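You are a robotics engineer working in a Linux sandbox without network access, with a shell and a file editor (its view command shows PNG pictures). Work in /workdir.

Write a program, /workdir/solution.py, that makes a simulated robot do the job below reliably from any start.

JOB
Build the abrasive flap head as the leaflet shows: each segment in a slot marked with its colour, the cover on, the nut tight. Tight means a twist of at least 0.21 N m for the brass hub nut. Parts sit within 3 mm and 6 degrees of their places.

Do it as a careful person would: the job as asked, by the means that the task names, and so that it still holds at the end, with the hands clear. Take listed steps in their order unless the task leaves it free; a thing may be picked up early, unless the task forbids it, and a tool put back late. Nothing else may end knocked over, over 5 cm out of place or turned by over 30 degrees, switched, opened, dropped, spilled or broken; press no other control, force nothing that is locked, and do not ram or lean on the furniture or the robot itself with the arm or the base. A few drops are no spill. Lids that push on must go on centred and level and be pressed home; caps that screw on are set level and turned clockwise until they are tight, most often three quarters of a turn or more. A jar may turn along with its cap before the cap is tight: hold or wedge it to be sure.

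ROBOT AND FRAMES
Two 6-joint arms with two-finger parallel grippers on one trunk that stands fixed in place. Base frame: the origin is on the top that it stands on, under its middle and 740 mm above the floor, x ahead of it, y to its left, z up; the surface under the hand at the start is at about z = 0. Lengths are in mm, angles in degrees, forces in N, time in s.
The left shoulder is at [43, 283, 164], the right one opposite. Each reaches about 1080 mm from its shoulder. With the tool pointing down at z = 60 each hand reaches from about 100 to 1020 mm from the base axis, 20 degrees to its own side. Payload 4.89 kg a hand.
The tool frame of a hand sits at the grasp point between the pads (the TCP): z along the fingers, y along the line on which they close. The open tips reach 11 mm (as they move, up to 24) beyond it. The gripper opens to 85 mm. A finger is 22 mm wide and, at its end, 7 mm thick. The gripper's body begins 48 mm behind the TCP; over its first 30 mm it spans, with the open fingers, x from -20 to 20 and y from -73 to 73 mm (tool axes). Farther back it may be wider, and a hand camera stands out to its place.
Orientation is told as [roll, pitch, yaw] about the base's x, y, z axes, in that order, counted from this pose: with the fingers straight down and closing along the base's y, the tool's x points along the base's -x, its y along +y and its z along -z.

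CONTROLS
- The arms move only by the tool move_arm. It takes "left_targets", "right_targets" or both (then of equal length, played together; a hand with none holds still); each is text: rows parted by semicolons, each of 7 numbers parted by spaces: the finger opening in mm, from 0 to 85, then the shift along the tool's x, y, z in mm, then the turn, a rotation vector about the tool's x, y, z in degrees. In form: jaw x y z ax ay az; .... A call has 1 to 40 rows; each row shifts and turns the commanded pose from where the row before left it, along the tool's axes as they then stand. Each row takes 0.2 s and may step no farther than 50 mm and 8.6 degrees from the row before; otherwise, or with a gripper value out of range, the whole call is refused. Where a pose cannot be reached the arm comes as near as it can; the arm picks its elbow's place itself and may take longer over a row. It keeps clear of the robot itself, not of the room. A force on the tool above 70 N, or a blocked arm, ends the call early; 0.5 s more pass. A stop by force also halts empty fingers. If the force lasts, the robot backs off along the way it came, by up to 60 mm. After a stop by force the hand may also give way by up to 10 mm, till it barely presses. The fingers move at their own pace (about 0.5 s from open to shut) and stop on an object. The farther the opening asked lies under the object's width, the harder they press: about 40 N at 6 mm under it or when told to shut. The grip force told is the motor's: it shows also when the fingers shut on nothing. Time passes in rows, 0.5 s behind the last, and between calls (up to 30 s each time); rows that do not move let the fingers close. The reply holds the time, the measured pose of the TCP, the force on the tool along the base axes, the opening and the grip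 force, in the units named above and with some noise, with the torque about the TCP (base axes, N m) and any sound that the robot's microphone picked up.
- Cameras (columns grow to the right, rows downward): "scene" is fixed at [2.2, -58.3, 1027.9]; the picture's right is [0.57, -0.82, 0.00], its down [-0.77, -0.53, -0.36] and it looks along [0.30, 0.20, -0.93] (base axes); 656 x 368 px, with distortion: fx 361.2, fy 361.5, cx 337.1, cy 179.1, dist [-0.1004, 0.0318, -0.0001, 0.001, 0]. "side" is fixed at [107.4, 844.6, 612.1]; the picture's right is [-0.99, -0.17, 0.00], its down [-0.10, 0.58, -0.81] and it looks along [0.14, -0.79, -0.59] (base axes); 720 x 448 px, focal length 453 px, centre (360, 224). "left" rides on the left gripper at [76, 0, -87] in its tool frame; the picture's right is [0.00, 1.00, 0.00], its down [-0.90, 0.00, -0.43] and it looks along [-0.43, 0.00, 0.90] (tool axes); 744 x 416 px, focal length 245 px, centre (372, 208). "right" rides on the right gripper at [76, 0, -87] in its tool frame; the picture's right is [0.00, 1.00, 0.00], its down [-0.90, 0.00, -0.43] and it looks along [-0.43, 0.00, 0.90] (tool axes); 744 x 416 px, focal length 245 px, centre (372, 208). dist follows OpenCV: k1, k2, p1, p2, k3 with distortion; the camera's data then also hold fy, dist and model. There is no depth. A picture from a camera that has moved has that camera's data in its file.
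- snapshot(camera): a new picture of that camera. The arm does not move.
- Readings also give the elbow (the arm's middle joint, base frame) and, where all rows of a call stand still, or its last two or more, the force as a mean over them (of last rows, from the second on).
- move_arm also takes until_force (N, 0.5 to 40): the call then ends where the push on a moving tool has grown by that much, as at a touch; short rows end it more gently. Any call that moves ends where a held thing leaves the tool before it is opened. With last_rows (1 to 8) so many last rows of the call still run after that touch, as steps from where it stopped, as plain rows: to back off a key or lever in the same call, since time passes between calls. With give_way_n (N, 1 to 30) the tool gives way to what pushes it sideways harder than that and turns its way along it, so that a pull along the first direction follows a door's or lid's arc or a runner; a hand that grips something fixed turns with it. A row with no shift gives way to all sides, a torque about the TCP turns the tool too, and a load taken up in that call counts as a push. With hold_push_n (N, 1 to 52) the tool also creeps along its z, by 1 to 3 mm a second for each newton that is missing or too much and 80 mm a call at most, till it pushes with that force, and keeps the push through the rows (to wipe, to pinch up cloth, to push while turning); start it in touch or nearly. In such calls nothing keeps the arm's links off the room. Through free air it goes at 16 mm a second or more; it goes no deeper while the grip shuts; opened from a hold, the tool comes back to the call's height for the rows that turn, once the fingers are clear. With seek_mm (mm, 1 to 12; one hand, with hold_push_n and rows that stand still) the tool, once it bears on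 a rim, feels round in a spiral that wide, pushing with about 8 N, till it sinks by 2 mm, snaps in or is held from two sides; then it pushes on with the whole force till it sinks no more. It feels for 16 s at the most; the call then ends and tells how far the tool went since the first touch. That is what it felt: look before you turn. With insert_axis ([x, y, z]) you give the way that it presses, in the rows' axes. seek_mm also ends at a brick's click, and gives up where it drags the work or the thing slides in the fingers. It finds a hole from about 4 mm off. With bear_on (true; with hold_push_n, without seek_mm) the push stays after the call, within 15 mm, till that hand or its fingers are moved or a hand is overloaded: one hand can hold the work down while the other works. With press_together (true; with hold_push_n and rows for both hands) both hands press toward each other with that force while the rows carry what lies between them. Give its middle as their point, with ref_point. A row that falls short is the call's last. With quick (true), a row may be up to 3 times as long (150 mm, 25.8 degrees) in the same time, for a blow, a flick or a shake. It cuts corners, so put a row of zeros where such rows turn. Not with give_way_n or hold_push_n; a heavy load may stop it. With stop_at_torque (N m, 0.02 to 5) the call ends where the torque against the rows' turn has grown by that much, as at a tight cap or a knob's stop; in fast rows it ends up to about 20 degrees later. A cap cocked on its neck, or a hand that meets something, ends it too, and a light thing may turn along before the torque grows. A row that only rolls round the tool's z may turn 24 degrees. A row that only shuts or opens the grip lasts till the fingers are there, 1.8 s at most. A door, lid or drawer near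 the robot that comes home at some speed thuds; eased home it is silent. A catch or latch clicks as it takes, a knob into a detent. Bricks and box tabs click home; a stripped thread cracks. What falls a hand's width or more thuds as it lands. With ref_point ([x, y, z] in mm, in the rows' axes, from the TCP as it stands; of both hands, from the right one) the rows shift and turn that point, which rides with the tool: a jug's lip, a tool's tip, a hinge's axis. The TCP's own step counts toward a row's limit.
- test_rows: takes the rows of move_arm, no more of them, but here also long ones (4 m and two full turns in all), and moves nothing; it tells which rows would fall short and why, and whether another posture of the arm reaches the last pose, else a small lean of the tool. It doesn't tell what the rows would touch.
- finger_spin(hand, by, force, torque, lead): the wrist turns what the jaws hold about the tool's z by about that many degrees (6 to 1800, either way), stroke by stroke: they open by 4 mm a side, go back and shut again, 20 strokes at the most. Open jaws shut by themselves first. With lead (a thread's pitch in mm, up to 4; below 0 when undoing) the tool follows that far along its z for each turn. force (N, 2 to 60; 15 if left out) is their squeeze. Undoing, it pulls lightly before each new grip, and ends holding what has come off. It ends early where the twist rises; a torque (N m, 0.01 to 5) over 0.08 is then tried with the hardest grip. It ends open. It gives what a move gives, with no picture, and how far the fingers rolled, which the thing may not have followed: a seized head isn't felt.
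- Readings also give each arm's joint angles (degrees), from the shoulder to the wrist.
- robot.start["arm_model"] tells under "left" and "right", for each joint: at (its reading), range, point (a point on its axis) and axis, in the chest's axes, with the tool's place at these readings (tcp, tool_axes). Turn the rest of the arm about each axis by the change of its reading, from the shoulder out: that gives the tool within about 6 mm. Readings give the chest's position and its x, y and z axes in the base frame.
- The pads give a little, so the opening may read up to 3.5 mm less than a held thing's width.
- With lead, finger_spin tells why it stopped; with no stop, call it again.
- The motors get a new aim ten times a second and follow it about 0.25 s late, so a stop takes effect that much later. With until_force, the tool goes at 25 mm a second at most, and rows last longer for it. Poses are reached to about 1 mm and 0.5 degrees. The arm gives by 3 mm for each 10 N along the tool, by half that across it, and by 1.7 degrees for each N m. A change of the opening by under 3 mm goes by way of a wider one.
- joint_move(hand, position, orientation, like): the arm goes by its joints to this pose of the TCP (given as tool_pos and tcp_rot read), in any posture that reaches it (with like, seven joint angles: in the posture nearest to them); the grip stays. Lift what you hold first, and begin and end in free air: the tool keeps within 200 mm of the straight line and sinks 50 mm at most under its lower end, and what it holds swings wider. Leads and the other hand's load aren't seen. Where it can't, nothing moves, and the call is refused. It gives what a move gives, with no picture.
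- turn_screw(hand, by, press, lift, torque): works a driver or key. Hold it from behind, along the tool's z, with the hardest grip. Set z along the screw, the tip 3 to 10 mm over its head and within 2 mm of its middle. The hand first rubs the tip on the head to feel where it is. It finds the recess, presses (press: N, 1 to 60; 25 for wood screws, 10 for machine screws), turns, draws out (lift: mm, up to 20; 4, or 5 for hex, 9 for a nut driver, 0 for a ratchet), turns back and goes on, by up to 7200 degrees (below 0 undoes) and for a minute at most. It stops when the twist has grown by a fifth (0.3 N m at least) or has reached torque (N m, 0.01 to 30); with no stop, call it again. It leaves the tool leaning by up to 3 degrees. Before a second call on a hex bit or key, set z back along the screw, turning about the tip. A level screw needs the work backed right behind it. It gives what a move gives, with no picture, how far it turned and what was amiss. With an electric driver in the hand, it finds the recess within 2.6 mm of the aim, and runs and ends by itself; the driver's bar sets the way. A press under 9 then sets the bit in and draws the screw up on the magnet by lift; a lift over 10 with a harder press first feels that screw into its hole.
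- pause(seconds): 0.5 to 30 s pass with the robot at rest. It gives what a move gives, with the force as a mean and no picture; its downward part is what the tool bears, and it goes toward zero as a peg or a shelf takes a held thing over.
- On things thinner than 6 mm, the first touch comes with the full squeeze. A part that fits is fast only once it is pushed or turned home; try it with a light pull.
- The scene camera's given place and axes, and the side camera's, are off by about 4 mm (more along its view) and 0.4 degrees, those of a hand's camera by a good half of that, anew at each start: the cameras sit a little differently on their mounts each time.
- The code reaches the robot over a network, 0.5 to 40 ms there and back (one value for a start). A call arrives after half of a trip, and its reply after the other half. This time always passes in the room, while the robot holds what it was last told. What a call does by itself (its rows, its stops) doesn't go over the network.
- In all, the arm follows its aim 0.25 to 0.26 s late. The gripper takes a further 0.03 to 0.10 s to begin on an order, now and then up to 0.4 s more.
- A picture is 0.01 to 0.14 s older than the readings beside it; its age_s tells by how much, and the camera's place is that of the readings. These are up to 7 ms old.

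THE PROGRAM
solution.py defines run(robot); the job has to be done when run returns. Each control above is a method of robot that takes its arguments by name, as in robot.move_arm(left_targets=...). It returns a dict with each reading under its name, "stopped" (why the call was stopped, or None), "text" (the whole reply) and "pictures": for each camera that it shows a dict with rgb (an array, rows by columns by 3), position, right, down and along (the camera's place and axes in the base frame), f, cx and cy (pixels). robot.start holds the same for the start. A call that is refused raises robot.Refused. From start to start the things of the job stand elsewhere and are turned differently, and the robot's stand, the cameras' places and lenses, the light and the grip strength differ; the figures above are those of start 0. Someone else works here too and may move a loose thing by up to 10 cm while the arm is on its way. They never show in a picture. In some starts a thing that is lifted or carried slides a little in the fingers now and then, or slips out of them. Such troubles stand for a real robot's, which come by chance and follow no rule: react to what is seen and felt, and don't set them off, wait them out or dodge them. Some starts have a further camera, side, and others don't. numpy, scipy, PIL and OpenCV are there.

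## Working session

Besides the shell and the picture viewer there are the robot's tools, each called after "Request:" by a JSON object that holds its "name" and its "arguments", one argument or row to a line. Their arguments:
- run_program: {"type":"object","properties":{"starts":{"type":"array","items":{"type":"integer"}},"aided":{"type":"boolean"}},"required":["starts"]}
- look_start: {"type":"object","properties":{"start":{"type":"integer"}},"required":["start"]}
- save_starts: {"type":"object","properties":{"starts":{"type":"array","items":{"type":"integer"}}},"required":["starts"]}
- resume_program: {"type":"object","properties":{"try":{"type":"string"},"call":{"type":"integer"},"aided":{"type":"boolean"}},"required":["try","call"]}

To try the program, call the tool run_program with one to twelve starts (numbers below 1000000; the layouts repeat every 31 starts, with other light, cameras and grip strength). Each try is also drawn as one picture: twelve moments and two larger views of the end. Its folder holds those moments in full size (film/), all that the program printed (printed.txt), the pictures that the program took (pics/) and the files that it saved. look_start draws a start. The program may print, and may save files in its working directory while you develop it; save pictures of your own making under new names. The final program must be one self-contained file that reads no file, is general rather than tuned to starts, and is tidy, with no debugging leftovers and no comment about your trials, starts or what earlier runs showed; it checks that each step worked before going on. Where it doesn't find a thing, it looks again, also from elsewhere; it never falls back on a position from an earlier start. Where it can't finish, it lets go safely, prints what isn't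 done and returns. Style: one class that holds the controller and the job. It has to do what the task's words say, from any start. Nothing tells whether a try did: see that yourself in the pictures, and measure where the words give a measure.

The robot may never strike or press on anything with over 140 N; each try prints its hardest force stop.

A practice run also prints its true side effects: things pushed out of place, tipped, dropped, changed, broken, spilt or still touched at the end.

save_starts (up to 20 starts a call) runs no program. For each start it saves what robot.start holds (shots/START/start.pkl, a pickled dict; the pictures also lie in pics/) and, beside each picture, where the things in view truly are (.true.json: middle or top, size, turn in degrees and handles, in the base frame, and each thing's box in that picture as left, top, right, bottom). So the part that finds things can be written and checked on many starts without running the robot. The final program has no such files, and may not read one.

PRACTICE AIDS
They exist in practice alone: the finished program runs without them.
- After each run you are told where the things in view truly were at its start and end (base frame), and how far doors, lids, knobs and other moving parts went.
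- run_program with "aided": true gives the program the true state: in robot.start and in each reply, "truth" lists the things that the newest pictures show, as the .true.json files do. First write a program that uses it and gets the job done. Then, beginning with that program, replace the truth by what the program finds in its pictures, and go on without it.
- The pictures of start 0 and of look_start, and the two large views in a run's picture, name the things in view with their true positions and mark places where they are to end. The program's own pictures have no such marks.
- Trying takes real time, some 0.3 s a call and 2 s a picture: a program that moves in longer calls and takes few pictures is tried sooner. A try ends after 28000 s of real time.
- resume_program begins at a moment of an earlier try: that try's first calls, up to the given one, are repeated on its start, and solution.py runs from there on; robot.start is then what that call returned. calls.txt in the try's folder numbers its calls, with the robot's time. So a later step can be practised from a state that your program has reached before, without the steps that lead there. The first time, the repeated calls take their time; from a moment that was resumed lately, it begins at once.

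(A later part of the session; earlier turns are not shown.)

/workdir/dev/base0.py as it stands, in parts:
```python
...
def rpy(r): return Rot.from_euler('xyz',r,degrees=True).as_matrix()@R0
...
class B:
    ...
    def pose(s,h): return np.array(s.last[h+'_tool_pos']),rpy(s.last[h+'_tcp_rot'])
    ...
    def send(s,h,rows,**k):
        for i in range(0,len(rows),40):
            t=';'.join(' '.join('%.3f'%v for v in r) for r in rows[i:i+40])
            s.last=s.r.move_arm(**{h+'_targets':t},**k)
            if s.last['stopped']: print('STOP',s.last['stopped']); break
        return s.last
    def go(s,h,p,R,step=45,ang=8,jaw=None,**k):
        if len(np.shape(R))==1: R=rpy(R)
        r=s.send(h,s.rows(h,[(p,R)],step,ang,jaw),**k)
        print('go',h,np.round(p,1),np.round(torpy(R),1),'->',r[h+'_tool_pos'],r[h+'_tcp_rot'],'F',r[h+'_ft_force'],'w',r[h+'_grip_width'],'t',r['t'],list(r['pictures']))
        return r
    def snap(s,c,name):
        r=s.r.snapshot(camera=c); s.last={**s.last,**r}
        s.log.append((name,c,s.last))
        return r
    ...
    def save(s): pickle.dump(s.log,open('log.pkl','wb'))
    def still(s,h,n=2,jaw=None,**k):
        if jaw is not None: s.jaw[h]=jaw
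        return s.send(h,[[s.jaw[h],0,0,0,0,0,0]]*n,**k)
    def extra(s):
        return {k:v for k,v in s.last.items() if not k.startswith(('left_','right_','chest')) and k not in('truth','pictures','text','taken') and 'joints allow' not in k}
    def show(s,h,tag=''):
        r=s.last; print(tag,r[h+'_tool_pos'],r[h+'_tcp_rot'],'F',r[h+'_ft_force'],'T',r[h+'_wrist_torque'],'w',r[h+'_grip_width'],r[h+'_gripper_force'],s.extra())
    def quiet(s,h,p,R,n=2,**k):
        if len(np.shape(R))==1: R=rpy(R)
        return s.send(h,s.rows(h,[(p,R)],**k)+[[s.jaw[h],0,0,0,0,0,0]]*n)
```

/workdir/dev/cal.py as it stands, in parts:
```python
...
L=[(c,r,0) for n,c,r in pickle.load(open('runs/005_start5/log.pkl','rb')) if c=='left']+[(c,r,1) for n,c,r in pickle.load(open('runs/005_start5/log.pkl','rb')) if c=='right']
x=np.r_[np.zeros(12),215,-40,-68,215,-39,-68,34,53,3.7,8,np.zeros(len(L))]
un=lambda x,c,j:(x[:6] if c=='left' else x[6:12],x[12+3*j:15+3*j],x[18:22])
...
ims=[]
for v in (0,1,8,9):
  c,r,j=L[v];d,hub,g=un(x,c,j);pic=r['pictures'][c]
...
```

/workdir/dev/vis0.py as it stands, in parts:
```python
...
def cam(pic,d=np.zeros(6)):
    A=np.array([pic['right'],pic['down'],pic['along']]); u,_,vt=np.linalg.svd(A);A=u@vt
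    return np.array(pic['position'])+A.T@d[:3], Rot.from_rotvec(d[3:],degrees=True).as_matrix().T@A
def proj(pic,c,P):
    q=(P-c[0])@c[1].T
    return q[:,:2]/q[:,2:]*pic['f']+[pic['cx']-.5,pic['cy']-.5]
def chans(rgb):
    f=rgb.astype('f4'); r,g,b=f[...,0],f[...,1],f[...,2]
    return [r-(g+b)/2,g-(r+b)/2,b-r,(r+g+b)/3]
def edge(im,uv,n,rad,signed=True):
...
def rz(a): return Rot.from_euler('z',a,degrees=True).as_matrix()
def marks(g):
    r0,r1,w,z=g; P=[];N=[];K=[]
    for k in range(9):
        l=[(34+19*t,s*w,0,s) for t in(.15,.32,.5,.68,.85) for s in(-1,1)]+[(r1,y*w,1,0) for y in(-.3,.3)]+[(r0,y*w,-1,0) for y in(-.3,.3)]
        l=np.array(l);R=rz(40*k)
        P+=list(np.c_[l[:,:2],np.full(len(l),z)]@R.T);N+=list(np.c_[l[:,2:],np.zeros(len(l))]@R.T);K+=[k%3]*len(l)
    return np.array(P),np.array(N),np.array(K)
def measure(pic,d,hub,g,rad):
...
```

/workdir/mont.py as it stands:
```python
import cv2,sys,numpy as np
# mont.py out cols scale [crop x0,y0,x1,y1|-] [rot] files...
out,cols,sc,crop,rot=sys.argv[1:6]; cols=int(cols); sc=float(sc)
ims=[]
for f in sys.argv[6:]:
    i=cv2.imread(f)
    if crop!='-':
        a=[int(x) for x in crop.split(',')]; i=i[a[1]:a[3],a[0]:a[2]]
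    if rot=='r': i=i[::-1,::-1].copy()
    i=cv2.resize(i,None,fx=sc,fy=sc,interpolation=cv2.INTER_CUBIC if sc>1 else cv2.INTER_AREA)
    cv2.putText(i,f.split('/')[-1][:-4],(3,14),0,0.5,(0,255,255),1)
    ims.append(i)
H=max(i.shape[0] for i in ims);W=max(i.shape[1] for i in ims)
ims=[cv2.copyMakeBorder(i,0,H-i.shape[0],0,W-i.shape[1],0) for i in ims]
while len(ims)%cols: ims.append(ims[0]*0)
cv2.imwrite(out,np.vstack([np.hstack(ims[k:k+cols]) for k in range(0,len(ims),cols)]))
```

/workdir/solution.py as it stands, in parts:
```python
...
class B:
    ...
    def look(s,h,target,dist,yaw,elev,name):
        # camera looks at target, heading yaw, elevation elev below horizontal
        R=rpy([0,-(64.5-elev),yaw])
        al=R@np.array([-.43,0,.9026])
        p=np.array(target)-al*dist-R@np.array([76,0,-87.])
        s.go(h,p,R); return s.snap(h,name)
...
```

```bash
cd /workdir; sed -i 's/^x=np.r_/del L[6]\nx=np.r_/; s/for v in (0,1,8,9)/for v in (0,1,7,8)/' dev/cal.py;  python3 dev/cal.py | sed 's/np.float64//g'
```

```text
[ 2.66  0.8   2.5   0.05 -0.14  0.06] [ 1.3  -0.1  -2.58  0.33 -0.07  0.1 ] [213.52 -39.64 -67.84 215.05 -38.2  -68.02] [33.16 52.9   3.9  10.84] [0.35 0.33 0.34 0.43 0.25 0.45 0.4  0.76 0.63 0.61 0.68 0.59 0.53 0.52 0.56]
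[(58, (0.21)), (80, (0.16)), (85, (0.25)), (91, (0.23)), (42, (0.19)), (81, (0.23)), (63, (0.13)), (61, (0.26)), (52, (0.17)), (87, (0.22)), (94, (0.19)), (80, (0.25)), (82, (0.24)), (81, (0.18)), (95, (0.26))]
[0.07 0.1  0.07 0.02 0.02 0.02 0.07 0.08 0.05 0.02 0.01 0.02 0.04 0.04 0.02 0.03 0.04 0.02 0.06 0.06 0.06 0.11]
left [0.06 0.02 0.03] [ 76.7    0.53 -87.3 ] [ -0.1   25.46 -90.11]
left [ 0.01 -0.01  0.02] [ 76.    -1.08 -87.7 ] [ -0.12  25.47 -90.06]
left [-0.23  0.09  0.  ] [ 74.86  -1.03 -87.6 ] [  0.    25.51 -90.05]
left [ 0.06  0.08 -0.06] [ 76.75   0.72 -87.53] [ -0.06  25.49 -90.07]
left [ 0.06 -0.06  0.09] [ 75.35   1.12 -87.27] [ -0.02  25.44 -90.04]
left [ 0.03 -0.1  -0.04] [ 74.97   0.94 -87.37] [  0.    25.48 -90.  ]
left [ 0.04 -0.02  0.07] [ 77.08  -0.98 -87.08] [ -0.01  25.5  -90.  ]
right [ 0.16 -0.11  0.08] [ 75.15   0.63 -87.73] [ -0.01  25.42 -90.06]
right [-0.13 -0.05 -0.12] [ 75.31  -0.51 -87.58] [  0.06  25.54 -90.03]
right [-0.06  0.14 -0.04] [ 75.91  -0.92 -87.47] [  0.01  25.48 -90.08]
right [-0.02 -0.    0.03] [ 75.05   0.48 -87.73] [  0.02  25.44 -90.05]
right [-0.    0.05 -0.03] [ 76.49   0.52 -87.54] [ -0.04  25.46 -90.  ]
right [-0.03 -0.02 -0.05] [ 76.31   0.32 -87.6 ] [ -0.03  25.5  -90.08]
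right [0.06 0.03 0.09] [ 75.79   0.8  -87.42] [ -0.    25.47 -89.99]
right [-0.06  0.   -0.  ] [ 75.13   0.04 -87.93] [  0.    25.45 -90.01]
```

View /workdir/v/a.png

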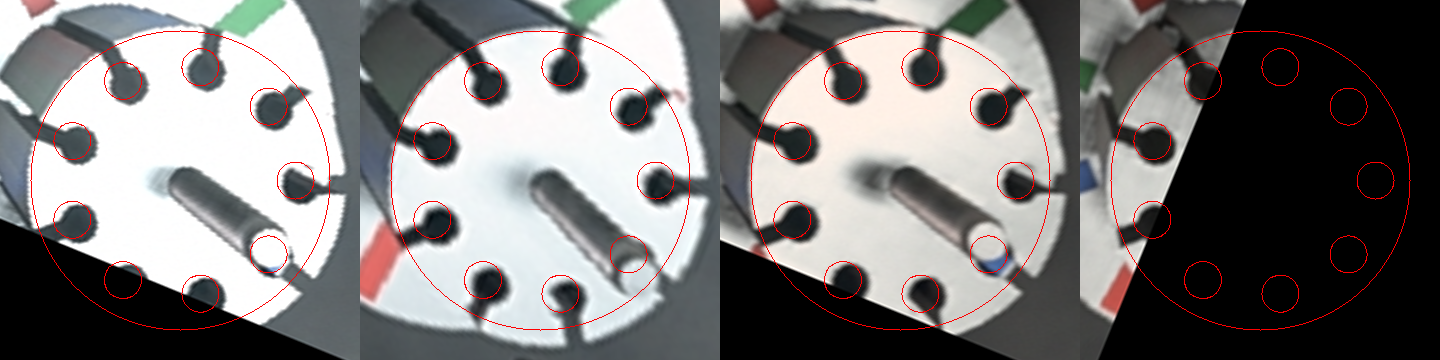

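```bash
cd /workdir; cat >> dev/vis0.py <<'E'
MA=np.array([[0,1,0],[-.9026,0,-.4305],[-.4305,0,.9026]])
def attach(r,c):
    pic=r['pictures'][c];p=np.array(r[c+'_tool_pos']);R=rpy(r[c+'_tcp_rot'])
    pic['position']=p+R@[75.8,0,-87.5]; pic['right'],pic['down'],pic['along']=MA@R.T
    return pic
E
sed -i 's/^del L\[6\]/del L[6]\nfor c,r,j in L: attach(r,c)/; /^# per-view/,$d' dev/cal.py; cat >> dev/cal.py <<'E'
pickle.dump(x,open('dev/x5.pkl','wb'))
def fitgeo(model,g,views,sgn,thr=15):
    g=np.r_[g,0.]
    for rad in(3,2,1.5):
        M=[]
        for v in views:
            c,r,j=L[v];d,hub,_=un(x,c,j);pic=r['pictures'][c];cc=cam(pic,d)
            P,N=model(g);R=rz(hub[2]);W=P@R.T+[*hub[:2],0];N=N@R.T;T=np.cross([0,0,1],N)
            uv=proj(pic,cc,W);t=proj(pic,cc,W+T)-uv;n=np.c_[t[:,1],-t[:,0]];n/=np.linalg.norm(n,axis=1)[:,None]
            n*=np.sign(((proj(pic,cc,W+N)-uv)*n).sum(1))[:,None]
            off,st=edge(sgn*chans(pic['rgb'])[3],uv,n,rad);ok=(st>thr)&(uv[:,1]>5)
            M.append((pic,cc,R,hub,np.where(ok)[0],(uv+n*off[:,None])[ok],n[ok]))
        f=lambda g:np.concatenate([((proj(pic,cc,model(g)[0][i]@R.T+[*hub[:2],0])-uv)*n).sum(1) for pic,cc,R,hub,i,uv,n in M])
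        s=least_squares(f,g,loss='cauchy',f_scale=.3);g=s.x
    print(g,len(s.fun),1.48*np.median(abs(s.fun)))
def holes(g):
    P=[];N=[]
    for k in range(9):
        a=np.radians(np.arange(60,301,30));n=np.c_[np.cos(a),np.sin(a),0*a]
        P+=list((n*g[1]+[g[0],0,g[2]])@rz(40*k+g[3]).T);N+=list(n@rz(40*k).T)
    return np.array(P),np.array(N)
def slots(g):
    P=[];N=[]
    for k in range(9):
        for s in(-1,1): P+=[rz(40*k)@[28.5,s*g[0],50]];N+=[rz(40*k)@[0,s,0]]
    return np.array(P),np.array(N)
def circ(g):
    a=np.radians(np.arange(0,360,5)+2.5);n=np.c_[np.cos(a),np.sin(a),0*a]
    return n*g[0]+[0,0,g[1]],n
for vs in(range(7),range(7,15)):
    fitgeo(holes,[23,3.7,50],vs,-1);fitgeo(slots,[2],vs,-1);fitgeo(circ,[31,50],vs,1);fitgeo(circ,[55,10],vs,1)
E
python3 dev/cal.py | sed 's/np.float64//g'
```

```text
[ 2.08  0.33  3.23  0.   -0.04  0.08] [ 1.45 -0.69 -2.12  0.27 -0.11  0.14] [214.78 -40.08 -67.83 214.59 -38.91 -68.05] [33.16 52.94  3.92  9.92] [0.39 0.35 0.34 0.45 0.25 0.44 0.4  0.75 0.65 0.62 0.68 0.58 0.53 0.52 0.56]
[(58, (0.26)), (79, (0.21)), (85, (0.24)), (90, (0.22)), (42, (0.15)), (81, (0.22)), (62, (0.12)), (61, (0.22)), (52, (0.24)), (85, (0.31)), (90, (0.18)), (79, (0.32)), (82, (0.26)), (81, (0.2)), (95, (0.3))]
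[0.08 0.1  0.07 0.02 0.02 0.02 0.07 0.09 0.05 0.02 0.01 0.02 0.04 0.04 0.02 0.03 0.04 0.02 0.06 0.06 0.06 0.11]
[22.53  3.63 49.9  -0.04] 429 0.24772923818066908
[1.73 0.  ] 91 0.30351050464412965
[31.28 49.88  0.  ] 231 0.2958794729953419
[54.63  9.74  0.  ] 361 0.2274920417529343
[22.48  3.6  49.79 -0.04] 523 0.23560833848908447
[1.76 0.  ] 114 0.30581031157488164
[31.17 49.78  0.  ] 229 0.25556442293447557
[54.62  9.57  0.  ] 468 0.2928033525624074
```

```bash
cd /workdir
(cat dev/base0.py; grep -v '^exec' dev/vis0.py; cat <<'E'
def tr(b,name,near=None):
    l=[t for t in b.last['truth'] if name in t['name']]
    if near is not None: l.sort(key=lambda t:np.linalg.norm(np.array(t['centre'][:2])-near[:2]))
    return l[0]
D={'left':np.array([2.08,.33,3.23,0,-.04,.08]),'right':np.array([1.45,-.69,-2.12,.27,-.11,.14])}
def hubfit(b,h):
    b.snap(h,'hub');t=tr(b,'slotted');hub=np.array([*t['centre'][:2],t['yaw']+30]);g=[33,53,4,10]
    pic=attach(b.last,h)
    for rad in(3,2,1.5):
        i,uv,n=measure(pic,D[h],hub,g,rad)
        f=lambda x:((proj(pic,cam(pic,D[h]),marks(g)[0][i]@rz(x[2]).T+[*x[:2],0])-uv)*n).sum(1)-x[3]
        hub=least_squares(f,[*hub,0],loss='cauchy',f_scale=.3).x[:3]
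    print('hub',hub,len(i),t['centre'],t['yaw']);return hub
def dirv(a): return np.array([np.cos(np.radians(a)),np.sin(np.radians(a)),0])
def servo(b,h,p,R,n=4):
    for i in range(n):
        q,Q=b.pose(h);e=p-q;rv=Rot.from_matrix(Q.T@R).as_rotvec(degrees=True)
        print('   err',e,rv)
        if np.linalg.norm(e)<.25 and np.linalg.norm(rv)<.2:break
        b.send(h,[[b.jaw[h],*(Q.T@e),*rv],[b.jaw[h],0,0,0,0,0,0]])
    b.cmd[h]=(p,R)
E
) > dev/exp0.py; cat dev/exp0.py > solution.py; cat >> solution.py <<'E'
def run(robot):
    b=B(robot);h='left'
    b.go('right',[550,-450,380],[0,0,0])
    b.quiet(h,[280,130,250],[0,0,0]);b.quiet(h,[280,100,130],[0,0,0],n=10);b.snap(h,'a')
    t=tr(b,'coarse',np.array([251,153]));y=t['yaw'];c=np.array([*t['centre'][:2],0])+9*dirv(y)
    b.quiet(h,c+[0,0,80],[0,0,y],jaw=40,n=6);b.snap(h,'pre')
    t=tr(b,'coarse',c);y=t['yaw'];c=np.array([*t['centre'][:2],0])+9*dirv(y)
    b.quiet(h,c+[0,0,80],[0,0,y]);b.quiet(h,c+[0,0,36],[0,0,y]);servo(b,h,c+[0,0,36],rpy([0,0,y]))
    b.still(h,1,jaw=4);b.still(h,3);b.show(h,'grip');b.snap(h,'grip')
    b.quiet(h,c+[0,0,130],[0,0,y]);b.last=robot.pause(seconds=3);b.show(h,'lift');b.snap(h,'lift')
    t=tr(b,'slotted');y=t['yaw']+30;o=np.array([*t['centre'][:2],0])
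    b.quiet(h,o+53.5*dirv(y)+[0,0,130],[0,0,y]);hub=hubfit(b,h);y=hub[2];o=np.array([*hub[:2],0])
    for dx,dy in[(3,0),(0,2),(1.5,0),(-1.5,0),(0,1),(0,0)]:
        p=o+(53.5+dx)*dirv(y)+dy*dirv(y+90)+[0,0,90];R=rpy([0,0,y])
        print('== off',dx,dy,p)
        b.quiet(h,p+[0,0,5],R,n=0);b.quiet(h,p,R);servo(b,h,p,R);hubfit(b,h)
        b.send(h,[[4,0,0,1,0,0,0]]*10,until_force=3);b.show(h,'down');print(R.T@(b.pose(h)[0]-p))
        b.cmd[h]=b.pose(h)
        if (dx,dy)!=(0,0): b.quiet(h,b.pose(h)[0]+[0,0,12],R)
    if b.last['stopped']:
        b.still(h,3,hold_push_n=10,seek_mm=3);b.show(h,'seek')
    b.send(h,[[4,0,0,3,0,0,0]]*14,until_force=8);b.show(h,'down');b.snap(h,'in')
    b.still(h,3,jaw=24);b.cmd[h]=b.pose(h);b.quiet(h,b.pose(h)[0]+[0,0,70],R);hubfit(b,h)
    print(tr(b,'coarse',o))
    b.save()
E
sed -i "s/if s.last\['stopped'\]: print('STOP',s.last\['stopped'\]); break/if s.last['stopped']: break/; s/and 'joints allow' not in k}/and 'joints allow' not in k and not k.startswith('stopped in')}/" dev/base0.py dev/exp0.py solution.py
```

```text
(no output)
```

Request:
{"name": "run_program", "arguments": {
  "starts": [5],
  "aided": true
}}

```text
start 5: the program ran to its end; ended at 85 s after 78 calls; force stops 0; side effects: none; picture: runs/006_start5/film.png
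truly, at the start (base frame, mm): slotted hub middle [257.0, 48.0, 40.0], turned -99.0 degrees; coarse abrasive segment middle [251.0, 153.0, 20.0], turned -18.0 degrees; medium abrasive segment middle [130.0, -120.0, 20.0], turned 11.0 degrees; fine abrasive segment middle [432.0, 213.0, 20.0], turned -115.0 degrees; coarse abrasive segment middle [298.0, -85.0, 20.0], turned -50.0 degrees; medium abrasive segment middle [167.0, 33.0, 20.0], turned 84.0 degrees; fine abrasive segment middle [402.0, -46.0, 20.0], turned 139.0 degrees; coarse abrasive segment middle [316.0, 404.0, 20.0], turned 154.0 degrees; medium abrasive segment middle [166.0, -281.0, 20.0], turned -32.0 degrees; fine abrasive segment middle [328.0, -299.0, 20.0], turned -155.0 degrees; hub cover middle [402.0, -209.0, 8.0], turned 168.0 degrees; brass hub nut middle [342.0, 262.0, 9.0], turned -131.0 degrees; flap head leaflet middle [569.0, -119.0, 133.0], turned -93.0 degrees
truly, at the end (base frame, mm): slotted hub middle [257.0, 47.0, 40.0], turned -100.0 degrees; coarse abrasive segment middle [273.0, 7.0, 30.0], turned -69.0 degrees; medium abrasive segment middle [130.0, -120.0, 20.0], turned 11.0 degrees; fine abrasive segment middle [432.0, 213.0, 20.0], turned -115.0 degrees; coarse abrasive segment middle [298.0, -85.0, 20.0], turned -50.0 degrees; medium abrasive segment middle [167.0, 33.0, 20.0], turned 84.0 degrees; fine abrasive segment middle [402.0, -46.0, 20.0], turned 139.0 degrees; coarse abrasive segment middle [316.0, 404.0, 20.0], turned 154.0 degrees; medium abrasive segment middle [166.0, -281.0, 20.0], turned -32.0 degrees; fine abrasive segment middle [328.0, -299.0, 20.0], turned -155.0 degrees; hub cover middle [402.0, -209.0, 8.0], turned 168.0 degrees; brass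 hub nut middle [342.0, 262.0, 9.0], turned -131.0 degrees; ribbed block middle [230.0, -220.0, 10.0], turned -90.0 degrees; ribbed block middle [215.0, 271.0, 10.0], turned -89.0 degrees; flap head leaflet middle [569.0, -119.0, 133.0], turned -93.0 degrees
w 7 (left hand): the force on the tool changed by as much as was asked; the commanded pose now lies on the row's line, as far along as the tool got", 't': 42.0}
[-1.09 -0.09  5.  ]
== off 1.5 0 [276.66  -3.76  90.  ]
   err [ 0.46  0.24 -0.1 ] [0.1  0.3  0.11]
   err [-0.44 -0.76  0.3 ] [ 0.   -0.1  -0.19]
   err [-0.44  0.24  0.1 ] [ 0.   -0.1  -0.19]
   err [ 0.56 -0.16 -0.7 ] [-0.   -0.1   0.31]
hub [257.16  47.59 -69.31] 71 [257.0, 48.0, 40.0] -99.0
down [276.7, -3.5, 82.7] [0.0, 0.1, -69.5] F [0.7, 0.1, -0.7] T [0.03, -0.02, -0.01] w 11.9 21.8 {'stopped': "stopped in row 8 (left hand): the force on the tool changed by as much as was asked; the commanded pose now lies on the row's line, as far along as the tool got", 't': 51.0}
[0.23 0.13 7.3 ]
== off -1.5 0 [275.6   -0.95  90.  ]
   err [-0.3   0.55 -1.  ] [0.   0.   0.31]
   err [ 0.6  -0.65 -0.1 ] [ 0.    0.   -0.19]
   err [-0.    0.35  0.2 ] [ 0.    0.   -0.19]
   err [-0.4  -0.85  0.3 ] [0.   0.   0.31]
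hub [257.1   47.43 -69.32] 69 [257.0, 47.0, 40.0] -99.0
down [275.9, -1.7, 80.1] [0.0, 0.0, -69.5] F [0.2, -0.1, -0.1] T [-0.05, 0.02, 0.05] w 11.9 22.0 {'stopped': None, 't': 60.4}
[-0.81  0.02  9.9 ]
== off 0 1 [277.06  -2.    90.  ]
   err [ 0.26 -0.5  -0.1 ] [ 0.    0.   -0.19]
   err [-0.64  0.    0.2 ] [0.   0.   0.31]
   err [0.46 0.6  0.1 ] [ 0.    0.   -0.19]
   err [ 0.26 -0.1   0.3 ] [ 0.    0.   -0.19]
hub [257.11  47.57 -69.36] 70 [257.0, 48.0, 40.0] -99.0
down [276.6, -1.9, 80.8] [0.0, 0.0, -69.0] F [0.0, -0.1, -0.2] T [-0.01, 0.0, 0.0] w 11.9 22.9 {'stopped': None, 't': 69.7}
[ 0.26 -0.4   9.2 ]
== off 0 0 [276.13  -2.35  90.  ]
   err [-0.07  0.55  0.3 ] [-0.    0.1  -0.19]
   err [-0.07  0.55  0.4 ] [0.   0.1  0.31]
   err [-0.07  0.55  0.5 ] [-0.    0.1  -0.19]
   err [-0.77 -0.65 -0.3 ] [-0.    0.1  -0.19]
hub [257.    47.48 -69.37] 70 [257.0, 48.0, 40.0] -99.0
down [276.3, -1.3, 80.9] [0.0, -0.1, -69.0] F [0.0, 1.1, -0.3] T [0.02, 0.0, 0.03] w 11.9 22.0 {'stopped': None, 't': 79.1}
[0.92 0.53 9.1 ]
down [275.7, -1.9, 46.1] [0.0, -0.1, -69.0] F [0.6, -0.3, 0.9] T [0.04, 0.0, -0.01] w 11.9 22.8 {'stopped': "stopped in row 13 (left hand): the force on the tool changed by as much as was asked; the commanded pose now lies on the row's line, as far along as the tool got", 't': 82.2}
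hub [256.83  47.2  -69.62] 75 [257.0, 47.0, 40.0] -100.0
{'name': 'coarse abrasive segment', 'centre': [273.0, 7.0, 30.0], 'size': [50.0, 12.0, 39.0], 'yaw': -69.0, 'tilt': 0, 'foot_top_z': [10.0, 49.0]}
```

```bash
cd /workdir; cut -c1-200 runs/006_start5/printed.txt | head -52; ls runs/006_start5/pics/*left.png | tr '\n' ' '
```

```text
go right [ 550 -450  380] [0. 0. 0.] -> [550.2, -450.9, 380.4] [0.0, -0.3, 0.1] F [0.2, -0.2, -0.3] w 84.9 t 1.4 []
   err [-0.44  0.32  0.  ] [-0.1  0.1 -0.1]
   err [-0.44  0.32  0.  ] [-0.1  0.1 -0.1]
   err [ 0.36 -0.98 -0.2 ] [-0.1  0.1 -0.1]
   err [ 0.06  0.82 -0.1 ] [ 0.1 -0.2  0.2]
grip [259.7, 150.3, 36.3] [0.2, 0.1, -17.8] F [0.5, -0.2, 3.5] T [-0.03, -0.04, 0.02] w 11.9 22.2 {'stopped': None, 't': 18.0}
lift [258.1, 151.0, 128.5] [0.2, 0.2, -17.8] F [-1.0, 0.3, 0.2] T [0.0, -0.02, 0.04] w 11.9 22.0 {'stopped': None, 't': 23.1}
hub [257.23  47.7  -69.31] 83 [257.0, 48.0, 40.0] -99.0
== off 3 0 [277.19  -5.16  90.  ]
   err [ 0.79 -0.86 -0.5 ] [ 0.1  -0.3   0.11]
   err [-0.71  0.44  1.2 ] [-0.2   0.2   0.11]
   err [0.49 0.14 0.2 ] [ 0.1  -0.3  -0.39]
   err [-0.91 -0.66  0.3 ] [-0.2   0.2   0.11]
hub [257.03  47.51 -69.3 ] 72 [257.0, 48.0, 40.0] -99.0
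down [277.2, -5.4, 84.7] [0.3, 0.0, -69.2] F [-0.2, 0.0, 1.3] T [0.09, 0.03, -0.02] w 11.9 22.5 {'stopped': "stopped in row 7 (left hand): the force on the tool changed by as much as was asked; the co
[-0.23 -0.07  5.3 ]
== off 0 2 [278.    -1.65  90.  ]
   err [ 0.7   0.75 -0.4 ] [-0.2  -0.2   0.11]
   err [-0.5  -0.15 -0.4 ] [0.3  0.1  0.11]
   err [-0.3  -0.25 -0.1 ] [-0.2  -0.2  -0.39]
   err [ 0.6  -0.65 -0.1 ] [0.   0.6  0.11]
hub [257.21  47.51 -69.32] 71 [257.0, 48.0, 40.0] -99.0
down [278.3, -2.7, 85.0] [-0.1, 0.4, -69.2] F [0.2, -0.2, 0.8] T [-0.04, 0.05, 0.02] w 11.9 22.2 {'stopped': "stopped in row 7 (left hand): the force on the tool changed by as much as was asked; the c
[-1.09 -0.09  5.  ]
== off 1.5 0 [276.66  -3.76  90.  ]
   err [ 0.46  0.24 -0.1 ] [0.1  0.3  0.11]
   err [-0.44 -0.76  0.3 ] [ 0.   -0.1  -0.19]
   err [-0.44  0.24  0.1 ] [ 0.   -0.1  -0.19]
   err [ 0.56 -0.16 -0.7 ] [-0.   -0.1   0.31]
hub [257.16  47.59 -69.31] 71 [257.0, 48.0, 40.0] -99.0
down [276.7, -3.5, 82.7] [0.0, 0.1, -69.5] F [0.7, 0.1, -0.7] T [0.03, -0.02, -0.01] w 11.9 21.8 {'stopped': "stopped in row 8 (left hand): the force on the tool changed by as much as was asked; the c
[0.23 0.13 7.3 ]
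== off -1.5 0 [275.6   -0.95  90.  ]
   err [-0.3   0.55 -1.  ] [0.   0.   0.31]
   err [ 0.6  -0.65 -0.1 ] [ 0.    0.   -0.19]
   err [-0.    0.35  0.2 ] [ 0.    0.   -0.19]
   err [-0.4  -0.85  0.3 ] [0.   0.   0.31]
hub [257.1   47.43 -69.32] 69 [257.0, 47.0, 40.0] -99.0
down [275.9, -1.7, 80.1] [0.0, 0.0, -69.5] F [0.2, -0.1, -0.1] T [-0.05, 0.02, 0.05] w 11.9 22.0 {'stopped': None, 't': 60.4}
[-0.81  0.02  9.9 ]
== off 0 1 [277.06  -2.    90.  ]
   err [ 0.26 -0.5  -0.1 ] [ 0.    0.   -0.19]
   err [-0.64  0.    0.2 ] [0.   0.   0.31]
   err [0.46 0.6  0.1 ] [ 0.    0.   -0.19]
   err [ 0.26 -0.1   0.3 ] [ 0.    0.   -0.19]
hub [257.11  47.57 -69.36] 70 [257.0, 48.0, 40.0] -99.0
down [276.6, -1.9, 80.8] [0.0, 0.0, -69.0] F [0.0, -0.1, -0.2] T [-0.01, 0.0, 0.0] w 11.9 22.9 {'stopped': None, 't': 69.7}
[ 0.26 -0.4   9.2 ]
== off 0 0 [276.13  -2.35  90.  ]
   err [-0.07  0.55  0.3 ] [-0.    0.1  -0.19]
   err [-0.07  0.55  0.4 ] [0.   0.1  0.31]
   err [-0.07  0.55  0.5 ] [-0.    0.1  -0.19]
runs/006_start5/pics/000_left.png runs/006_start5/pics/005_left.png runs/006_start5/pics/007_left.png runs/006_start5/pics/018_left.png runs/006_start5/pics/022_left.png runs/006_start5/pics/024_left.png runs/006_start5/pics/032_left.png runs/006_start5/pics/043_left.png runs/006_start5/pics/053_left.png runs/006_start5/pics/064_left.png runs/006_start5/pics/074_left.png runs/006_start5/pics/085_left.png runs/006_start5/pics/089_left.png runs/006_start5/pics/092_left.png 
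```

```bash
cd /workdir; P=runs/006_start5/pics; python3 mont.py v/a.png 4 2 272,20,472,350 r $P/{007,018,022,024,043,085,089,092}_left.png
```

```text
(no output)
```

View /workdir/v/a.png

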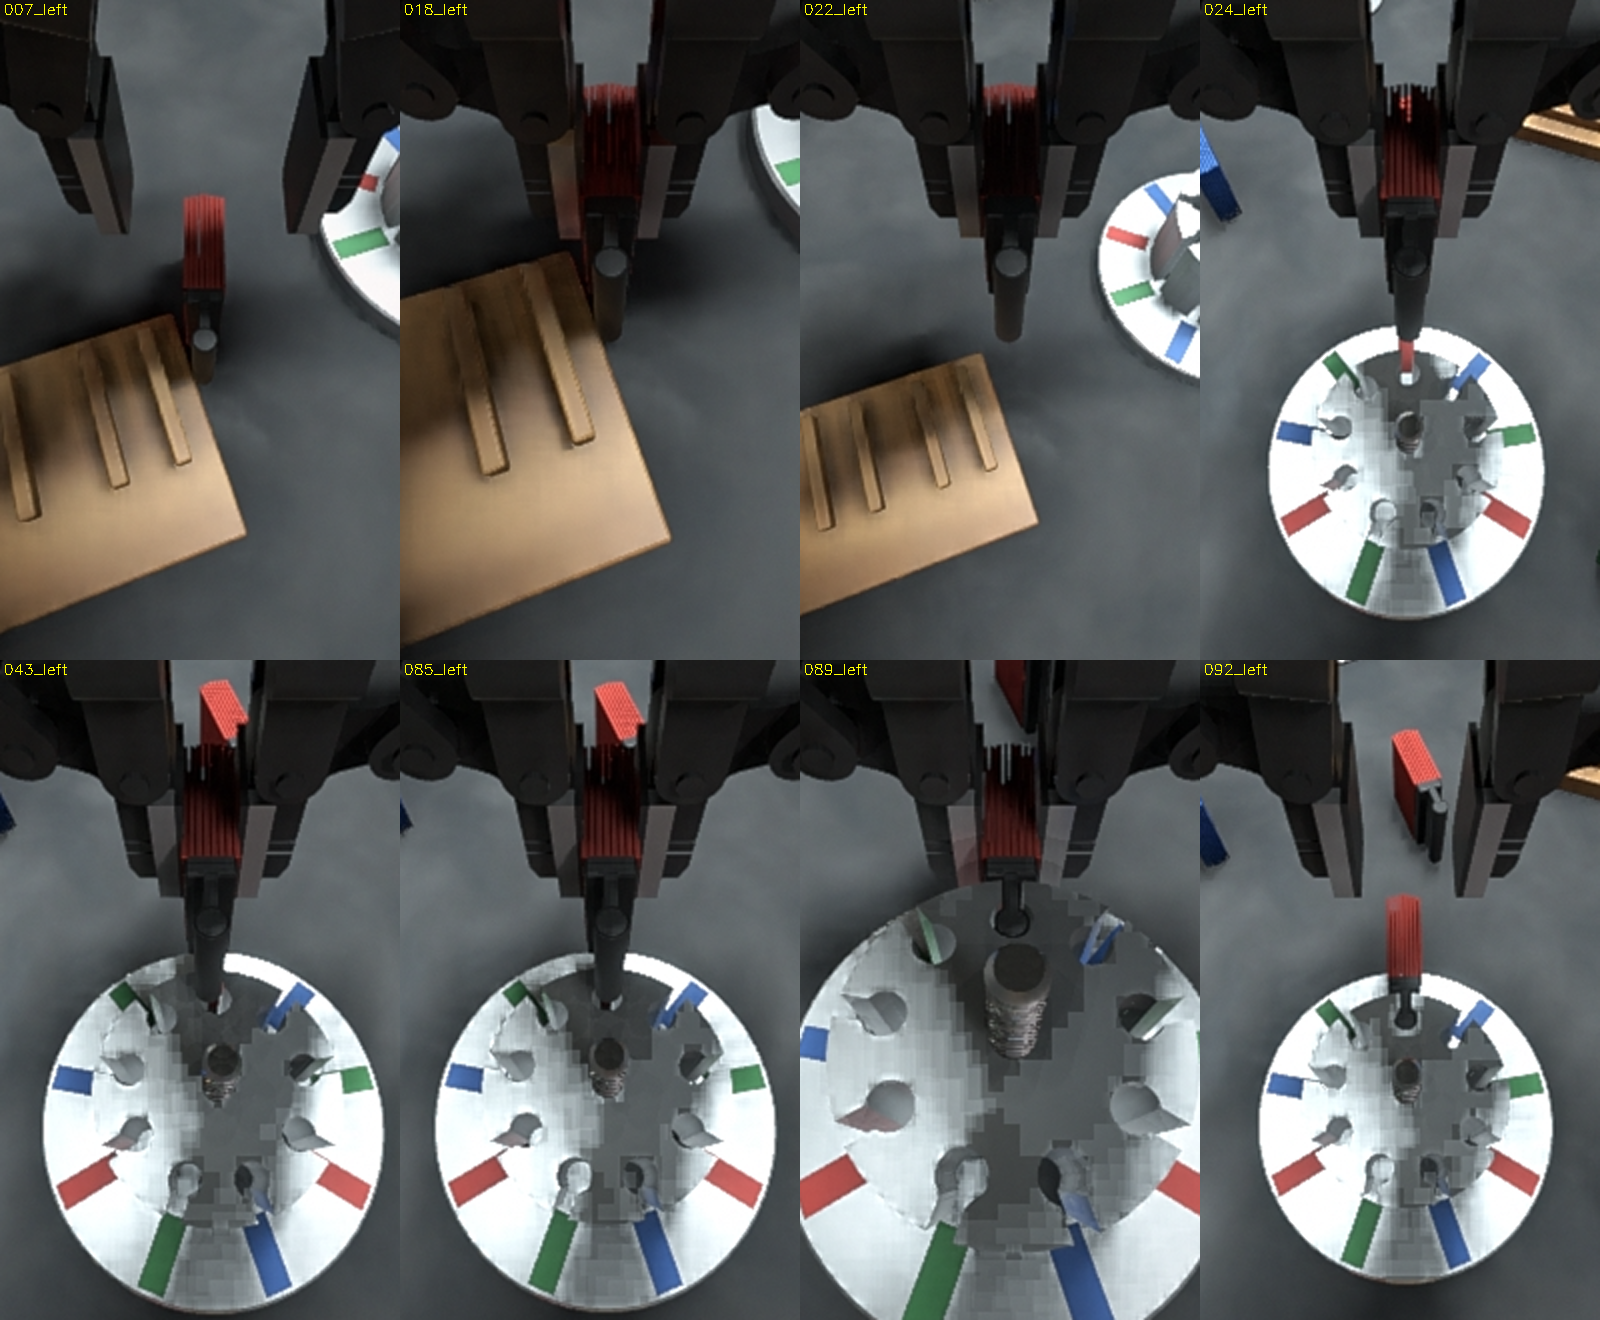

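```bash
cd /workdir
cat dev/exp0.py > solution.py; cat >> solution.py <<'E'
def run(robot):
    b=B(robot);h='left'
    b.go('right',[550,-450,380],[0,0,0])
    def pick(name,near,z,jo,jc,off=0,y=None):
        b.snap('scene','s')
        for k in range(2):
            t=tr(b,name,np.array(near));yy=t['yaw'] if y is None else y;c=np.array([*t['centre'][:2],0])+off*dirv(yy)
            b.quiet(h,c+[0,0,110],[0,0,yy],jaw=jo,n=10);b.snap(h,'pre'+name)
        b.quiet(h,c+[0,0,z],[0,0,yy],step=20);b.still(h,1,jaw=jc);b.still(h,2);b.show(h,'grip')
        b.quiet(h,c+[0,0,140],[0,0,yy]);b.snap(h,'held'+name);return c,yy
    b.quiet(h,[280,130,250],[0,0,0])
    c,y=pick('fine',[432,213],36,40,4,9)
    b.go('right',[330,-200,330],[0,0,90])
    b.quiet(h,[330,150,200],[0,0,0])
    b.look('right',[321,150,183],180,90,20,'side1')
    b.look('right',[321,150,183],150,90,0,'side2')
    b.quiet(h,[330,150,200],[-40,0,0]);b.snap('right','side3')
    b.go('right',[330,-200,330],[0,0,90]);b.go('right',[500,-450,380],[0,0,0])
    b.quiet(h,c+[0,0,100],[0,0,y]);b.quiet(h,c+[0,0,37],[0,0,y],step=20);b.still(h,3,jaw=40);b.quiet(h,c+[0,0,150],[0,0,y])
    b.quiet(h,[330,0,170],[0,0,0])
    pick('cover',[402,-209],29,50,14,y=0)
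    t=tr(b,'slotted');R=rpy([0,0,0])
    b.quiet(h,[t['centre'][0]+30,t['centre'][1],140],R);hub=hubfit(b,h)
    b.quiet(h,[*hub[:2],115],R);b.snap(h,'overstud')
    b.send(h,[[14,0,0,2,0,0,0]]*25,until_force=5);b.show(h,'down')
    b.still(h,3,jaw=50);b.cmd[h]=b.pose(h);b.quiet(h,[*hub[:2],150],R);b.snap(h,'coveron');print(tr(b,'cover'))
    pick('nut',[342,262],27,60,22,y=0)
    t=tr(b,'slotted')
    b.quiet(h,[t['centre'][0]+30,t['centre'][1],140],R);hub=hubfit(b,h)
    b.quiet(h,[*hub[:2],113],R)
    b.send(h,[[22,0,0,1,0,0,0]]*25,until_force=4);b.show(h,'down');b.snap(h,'nutdown');print(tr(b,'nut'))
    for k in range(6):
        b.last=robot.finger_spin(hand=h,by=720,force=15,torque=0.3,lead=1.25);b.show(h,'spin');b.snap(h,'spin');print(tr(b,'nut'),tr(b,'slotted'))
    b.cmd[h]=b.pose(h);b.still(h,2,jaw=60);b.quiet(h,b.pose(h)[0]+[0,0,70],b.pose(h)[1]);b.snap(h,'end')
    b.save()
E
```

```text
(no output)
```

Request:
{"name": "run_program", "arguments": {
  "starts": [5],
  "aided": true
}}

```text
start 5: the program ran to its end; ended at 399 s after 75 calls; force stops 0; side effects: none; picture: runs/007_start5/film.png
truly, at the start (base frame, mm): slotted hub middle [257.0, 48.0, 40.0], turned -99.0 degrees; coarse abrasive segment middle [251.0, 153.0, 20.0], turned -18.0 degrees; medium abrasive segment middle [130.0, -120.0, 20.0], turned 11.0 degrees; fine abrasive segment middle [432.0, 213.0, 20.0], turned -115.0 degrees; coarse abrasive segment middle [298.0, -85.0, 20.0], turned -50.0 degrees; medium abrasive segment middle [167.0, 33.0, 20.0], turned 84.0 degrees; fine abrasive segment middle [402.0, -46.0, 20.0], turned 139.0 degrees; coarse abrasive segment middle [316.0, 404.0, 20.0], turned 154.0 degrees; medium abrasive segment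 middle [166.0, -281.0, 20.0], turned -32.0 degrees; fine abrasive segment middle [328.0, -299.0, 20.0], turned -155.0 degrees; hub cover middle [402.0, -209.0, 8.0], turned 168.0 degrees; brass hub nut middle [342.0, 262.0, 9.0], turned -131.0 degrees; flap head leaflet middle [569.0, -119.0, 133.0], turned -93.0 degrees
truly, at the end (base frame, mm): slotted hub middle [257.0, 52.0, 40.0], turned -1.0 degrees; coarse abrasive segment middle [251.0, 153.0, 20.0], turned -18.0 degrees; medium abrasive segment middle [130.0, -120.0, 20.0], turned 11.0 degrees; fine abrasive segment middle [433.0, 214.0, 20.0], turned -115.0 degrees; coarse abrasive segment middle [298.0, -85.0, 20.0], turned -50.0 degrees; medium abrasive segment middle [167.0, 33.0, 20.0], turned 84.0 degrees; fine abrasive segment middle [402.0, -46.0, 20.0], turned 139.0 degrees; coarse abrasive segment middle [316.0, 404.0, 20.0], turned 154.0 degrees; medium abrasive segment middle [166.0, -281.0, 20.0], turned -32.0 degrees; fine abrasive segment middle [328.0, -299.0, 20.0], turned -155.0 degrees; hub cover middle [258.0, 52.0, 58.0], turned -97.0 degrees; brass hub nut middle [257.0, 52.0, 75.0], turned -58.0 degrees; ribbed block middle [215.0, 271.0, 10.0], turned -89.0 degrees; ribbed block middle [230.0, -220.0, 10.0], turned -90.0 degrees; flap head leaflet middle [569.0, -119.0, 133.0], turned -93.0 degrees
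: 720.0, 'strokes': 5}
{'name': 'brass hub nut', 'centre': [257.0, 47.0, 80.0], 'size': [32.0, 32.0, 18.0], 'yaw': -135.0, 'tilt': 0, 'foot_top_z': [71.0, 89.0]} {'name': 'slotted hub', 'centre': [257.0, 47.0, 40.0], 'size': [110.0, 110.0, 80.0], 'yaw': -113.0, 'tilt': 0, 'foot_top_z': [0.0, 80.0]}
spin [257.8, 47.7, 93.8] [0.1, -0.3, 179.3] F [0.3, 0.6, 0.9] T [-0.01, -0.01, 0.01] w 47.2 0.1 {'stopped': None, 't': 175.1, 'fingers rolled': 720.0, 'strokes': 5}
{'name': 'brass hub nut', 'centre': [257.0, 48.0, 78.0], 'size': [32.0, 32.0, 18.0], 'yaw': -135.0, 'tilt': 0, 'foot_top_z': [69.0, 87.0]} {'name': 'slotted hub', 'centre': [257.0, 48.0, 40.0], 'size': [110.0, 110.0, 80.0], 'yaw': -159.0, 'tilt': 0, 'foot_top_z': [0.0, 80.0]}
spin [259.0, 47.4, 92.5] [-0.2, 0.3, 179.0] F [0.4, 0.1, -0.4] T [-0.01, -0.01, 0.0] w 47.2 0.1 {'stopped': None, 't': 224.1, 'fingers rolled': 720.0, 'strokes': 5}
{'name': 'brass hub nut', 'centre': [257.0, 48.0, 75.0], 'size': [32.0, 32.0, 18.0], 'yaw': -135.0, 'tilt': 0, 'foot_top_z': [66.0, 84.0]} {'name': 'slotted hub', 'centre': [257.0, 48.0, 40.0], 'size': [110.0, 110.0, 80.0], 'yaw': 166.0, 'tilt': 0, 'foot_top_z': [0.0, 80.0]}
spin [257.7, 48.3, 89.2] [0.0, 0.1, 178.7] F [-1.1, -0.8, -0.1] T [0.0, 0.0, -0.02] w 47.2 0.0 {'stopped': None, 't': 275.4, 'fingers rolled': 720.0, 'strokes': 5}
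{'name': 'brass hub nut', 'centre': [255.0, 48.0, 75.0], 'size': [32.0, 32.0, 18.0], 'yaw': -104.0, 'tilt': 0, 'foot_top_z': [66.0, 84.0]} {'name': 'slotted hub', 'centre': [255.0, 48.0, 40.0], 'size': [110.0, 110.0, 80.0], 'yaw': -49.0, 'tilt': 0, 'foot_top_z': [0.0, 80.0]}
spin [256.0, 49.1, 85.3] [0.0, -0.6, 178.1] F [-0.9, 0.2, 0.2] T [0.0, 0.02, 0.02] w 47.2 0.0 {'stopped': None, 't': 325.9, 'fingers rolled': 720.0, 'strokes': 5}
{'name': 'brass hub nut', 'centre': [254.0, 49.0, 75.0], 'size': [32.0, 32.0, 18.0], 'yaw': -74.0, 'tilt': 0, 'foot_top_z': [66.0, 84.0]} {'name': 'slotted hub', 'centre': [254.0, 49.0, 40.0], 'size': [110.0, 110.0, 80.0], 'yaw': -17.0, 'tilt': 0, 'foot_top_z': [0.0, 80.0]}
spin [257.6, 52.6, 87.4] [-0.3, -0.9, -102.7] F [0.4, 0.3, 0.3] T [0.02, 0.0, -0.04] w 47.2 0.1 {'stopped': None, 't': 396.3, 'fingers rolled': 641.0, 'strokes': 8}
{'name': 'brass hub nut', 'centre': [257.0, 52.0, 75.0], 'size': [32.0, 32.0, 18.0], 'yaw': -58.0, 'tilt': 0, 'foot_top_z': [66.0, 84.0]} {'name': 'slotted hub', 'centre': [257.0, 52.0, 40.0], 'size': [110.0, 110.0, 80.0], 'yaw': -1.0, 'tilt': 0, 'foot_top_z': [0.0, 80.0]}
```

```bash
cd /workdir; grep -v '^go' runs/007_start5/printed.txt | cut -c1-700 | head -40; ls runs/007_start5/pics/*t.png | xargs -n1 basename | tr '\n' ' '
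```

```text
grip [428.1, 204.4, 37.2] [0.1, 0.0, -115.2] F [0.3, 0.7, -0.2] T [0.03, -0.02, -0.02] w 12.2 22.9 {'stopped': None, 't': 16.1}
grip [401.5, -208.6, 29.4] [0.0, -0.1, 0.3] F [-0.1, 0.6, 0.7] T [-0.01, -0.03, 0.0] w 25.0 33.0 {'stopped': None, 't': 58.0}
hub [257.43  47.58 -69.33] 84 [257.0, 48.0, 40.0] -99.0
down [257.6, 47.0, 108.4] [0.1, -0.1, 0.3] F [-0.3, 0.0, 0.1] T [-0.01, 0.02, 0.01] w 25.0 33.0 {'stopped': "stopped in row 5 (left hand): the force on the tool changed by as much as was asked; the commanded pose now lies on the row's line, as far along as the tool got", 't': 64.8}
{'name': 'hub cover', 'centre': [258.0, 47.0, 58.0], 'size': [58.0, 58.0, 16.0], 'yaw': 164.0, 'tilt': 0, 'foot_top_z': [50.0, 66.0]}
grip [342.7, 262.1, 25.6] [-0.2, 0.1, -0.2] F [1.2, 0.3, 0.3] T [0.02, 0.04, 0.01] w 31.5 26.0 {'stopped': None, 't': 77.6}
hub [257.25  47.51 -69.32] 88 [257.0, 48.0, 40.0] -99.0
down [257.3, 46.5, 98.9] [0.0, 0.0, -0.1] F [-0.2, 0.3, -0.1] T [0.05, -0.01, -0.02] w 31.5 32.7 {'stopped': "stopped in row 16 (left hand): the force on the tool changed by as much as was asked; the commanded pose now lies on the row's line, as far along as the tool got", 't': 86.0}
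{'name': 'brass hub nut', 'centre': [257.0, 47.0, 83.0], 'size': [32.0, 32.0, 18.0], 'yaw': -133.0, 'tilt': 0, 'foot_top_z': [73.0, 92.0]}
spin [257.3, 47.3, 96.5] [-0.1, 0.3, 180.0] F [0.4, -0.2, -0.2] T [-0.03, 0.01, 0.01] w 47.2 0.0 {'stopped': None, 't': 126.3, 'fingers rolled': 720.0, 'strokes': 5}
{'name': 'brass hub nut', 'centre': [257.0, 47.0, 80.0], 'size': [32.0, 32.0, 18.0], 'yaw': -135.0, 'tilt': 0, 'foot_top_z': [71.0, 89.0]} {'name': 'slotted hub', 'centre': [257.0, 47.0, 40.0], 'size': [110.0, 110.0, 80.0], 'yaw': -113.0, 'tilt': 0, 'foot_top_z': [0.0, 80.0]}
spin [257.8, 47.7, 93.8] [0.1, -0.3, 179.3] F [0.3, 0.6, 0.9] T [-0.01, -0.01, 0.01] w 47.2 0.1 {'stopped': None, 't': 175.1, 'fingers rolled': 720.0, 'strokes': 5}
{'name': 'brass hub nut', 'centre': [257.0, 48.0, 78.0], 'size': [32.0, 32.0, 18.0], 'yaw': -135.0, 'tilt': 0, 'foot_top_z': [69.0, 87.0]} {'name': 'slotted hub', 'centre': [257.0, 48.0, 40.0], 'size': [110.0, 110.0, 80.0], 'yaw': -159.0, 'tilt': 0, 'foot_top_z': [0.0, 80.0]}
spin [259.0, 47.4, 92.5] [-0.2, 0.3, 179.0] F [0.4, 0.1, -0.4] T [-0.01, -0.01, 0.0] w 47.2 0.1 {'stopped': None, 't': 224.1, 'fingers rolled': 720.0, 'strokes': 5}
{'name': 'brass hub nut', 'centre': [257.0, 48.0, 75.0], 'size': [32.0, 32.0, 18.0], 'yaw': -135.0, 'tilt': 0, 'foot_top_z': [66.0, 84.0]} {'name': 'slotted hub', 'centre': [257.0, 48.0, 40.0], 'size': [110.0, 110.0, 80.0], 'yaw': 166.0, 'tilt': 0, 'foot_top_z': [0.0, 80.0]}
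spin [257.7, 48.3, 89.2] [0.0, 0.1, 178.7] F [-1.1, -0.8, -0.1] T [0.0, 0.0, -0.02] w 47.2 0.0 {'stopped': None, 't': 275.4, 'fingers rolled': 720.0, 'strokes': 5}
{'name': 'brass hub nut', 'centre': [255.0, 48.0, 75.0], 'size': [32.0, 32.0, 18.0], 'yaw': -104.0, 'tilt': 0, 'foot_top_z': [66.0, 84.0]} {'name': 'slotted hub', 'centre': [255.0, 48.0, 40.0], 'size': [110.0, 110.0, 80.0], 'yaw': -49.0, 'tilt': 0, 'foot_top_z': [0.0, 80.0]}
spin [256.0, 49.1, 85.3] [0.0, -0.6, 178.1] F [-0.9, 0.2, 0.2] T [0.0, 0.02, 0.02] w 47.2 0.0 {'stopped': None, 't': 325.9, 'fingers rolled': 720.0, 'strokes': 5}
{'name': 'brass hub nut', 'centre': [254.0, 49.0, 75.0], 'size': [32.0, 32.0, 18.0], 'yaw': -74.0, 'tilt': 0, 'foot_top_z': [66.0, 84.0]} {'name': 'slotted hub', 'centre': [254.0, 49.0, 40.0], 'size': [110.0, 110.0, 80.0], 'yaw': -17.0, 'tilt': 0, 'foot_top_z': [0.0, 80.0]}
spin [257.6, 52.6, 87.4] [-0.3, -0.9, -102.7] F [0.4, 0.3, 0.3] T [0.02, 0.0, -0.04] w 47.2 0.1 {'stopped': None, 't': 396.3, 'fingers rolled': 641.0, 'strokes': 8}
{'name': 'brass hub nut', 'centre': [257.0, 52.0, 75.0], 'size': [32.0, 32.0, 18.0], 'yaw': -58.0, 'tilt': 0, 'foot_top_z': [66.0, 84.0]} {'name': 'slotted hub', 'centre': [257.0, 52.0, 40.0], 'size': [110.0, 110.0, 80.0], 'yaw': -1.0, 'tilt': 0, 'foot_top_z': [0.0, 80.0]}
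000_left.png 000_right.png 006_left.png 008_left.png 014_left.png 020_right.png 022_right.png 024_right.png 037_left.png 040_left.png 046_left.png 048_left.png 050_left.png 055_left.png 058_left.png 061_left.png 067_left.png 069_left.png 073_left.png 076_left.png 079_left.png 082_left.png 085_left.png 088_left.png 091_left.png 094_left.png 
```

```bash
cd /workdir; P=runs/007_start5/pics; python3 mont.py v/a.png 3 4 312,140,442,270 r $P/{020,022,024}_right.png;  python3 mont.py v/b.png 6 1.3 272,60,472,330 r $P/{040,046,055,061,067,094}_left.png; python3 -c "
import cv2,numpy as np
a=cv2.imread('v/a.png');a=(255*(a/255.)**.6).astype('uint8');cv2.imwrite('v/a.png',np.vstack([a,cv2.imread('v/b.png')]))"
```

```text
(no output)
```

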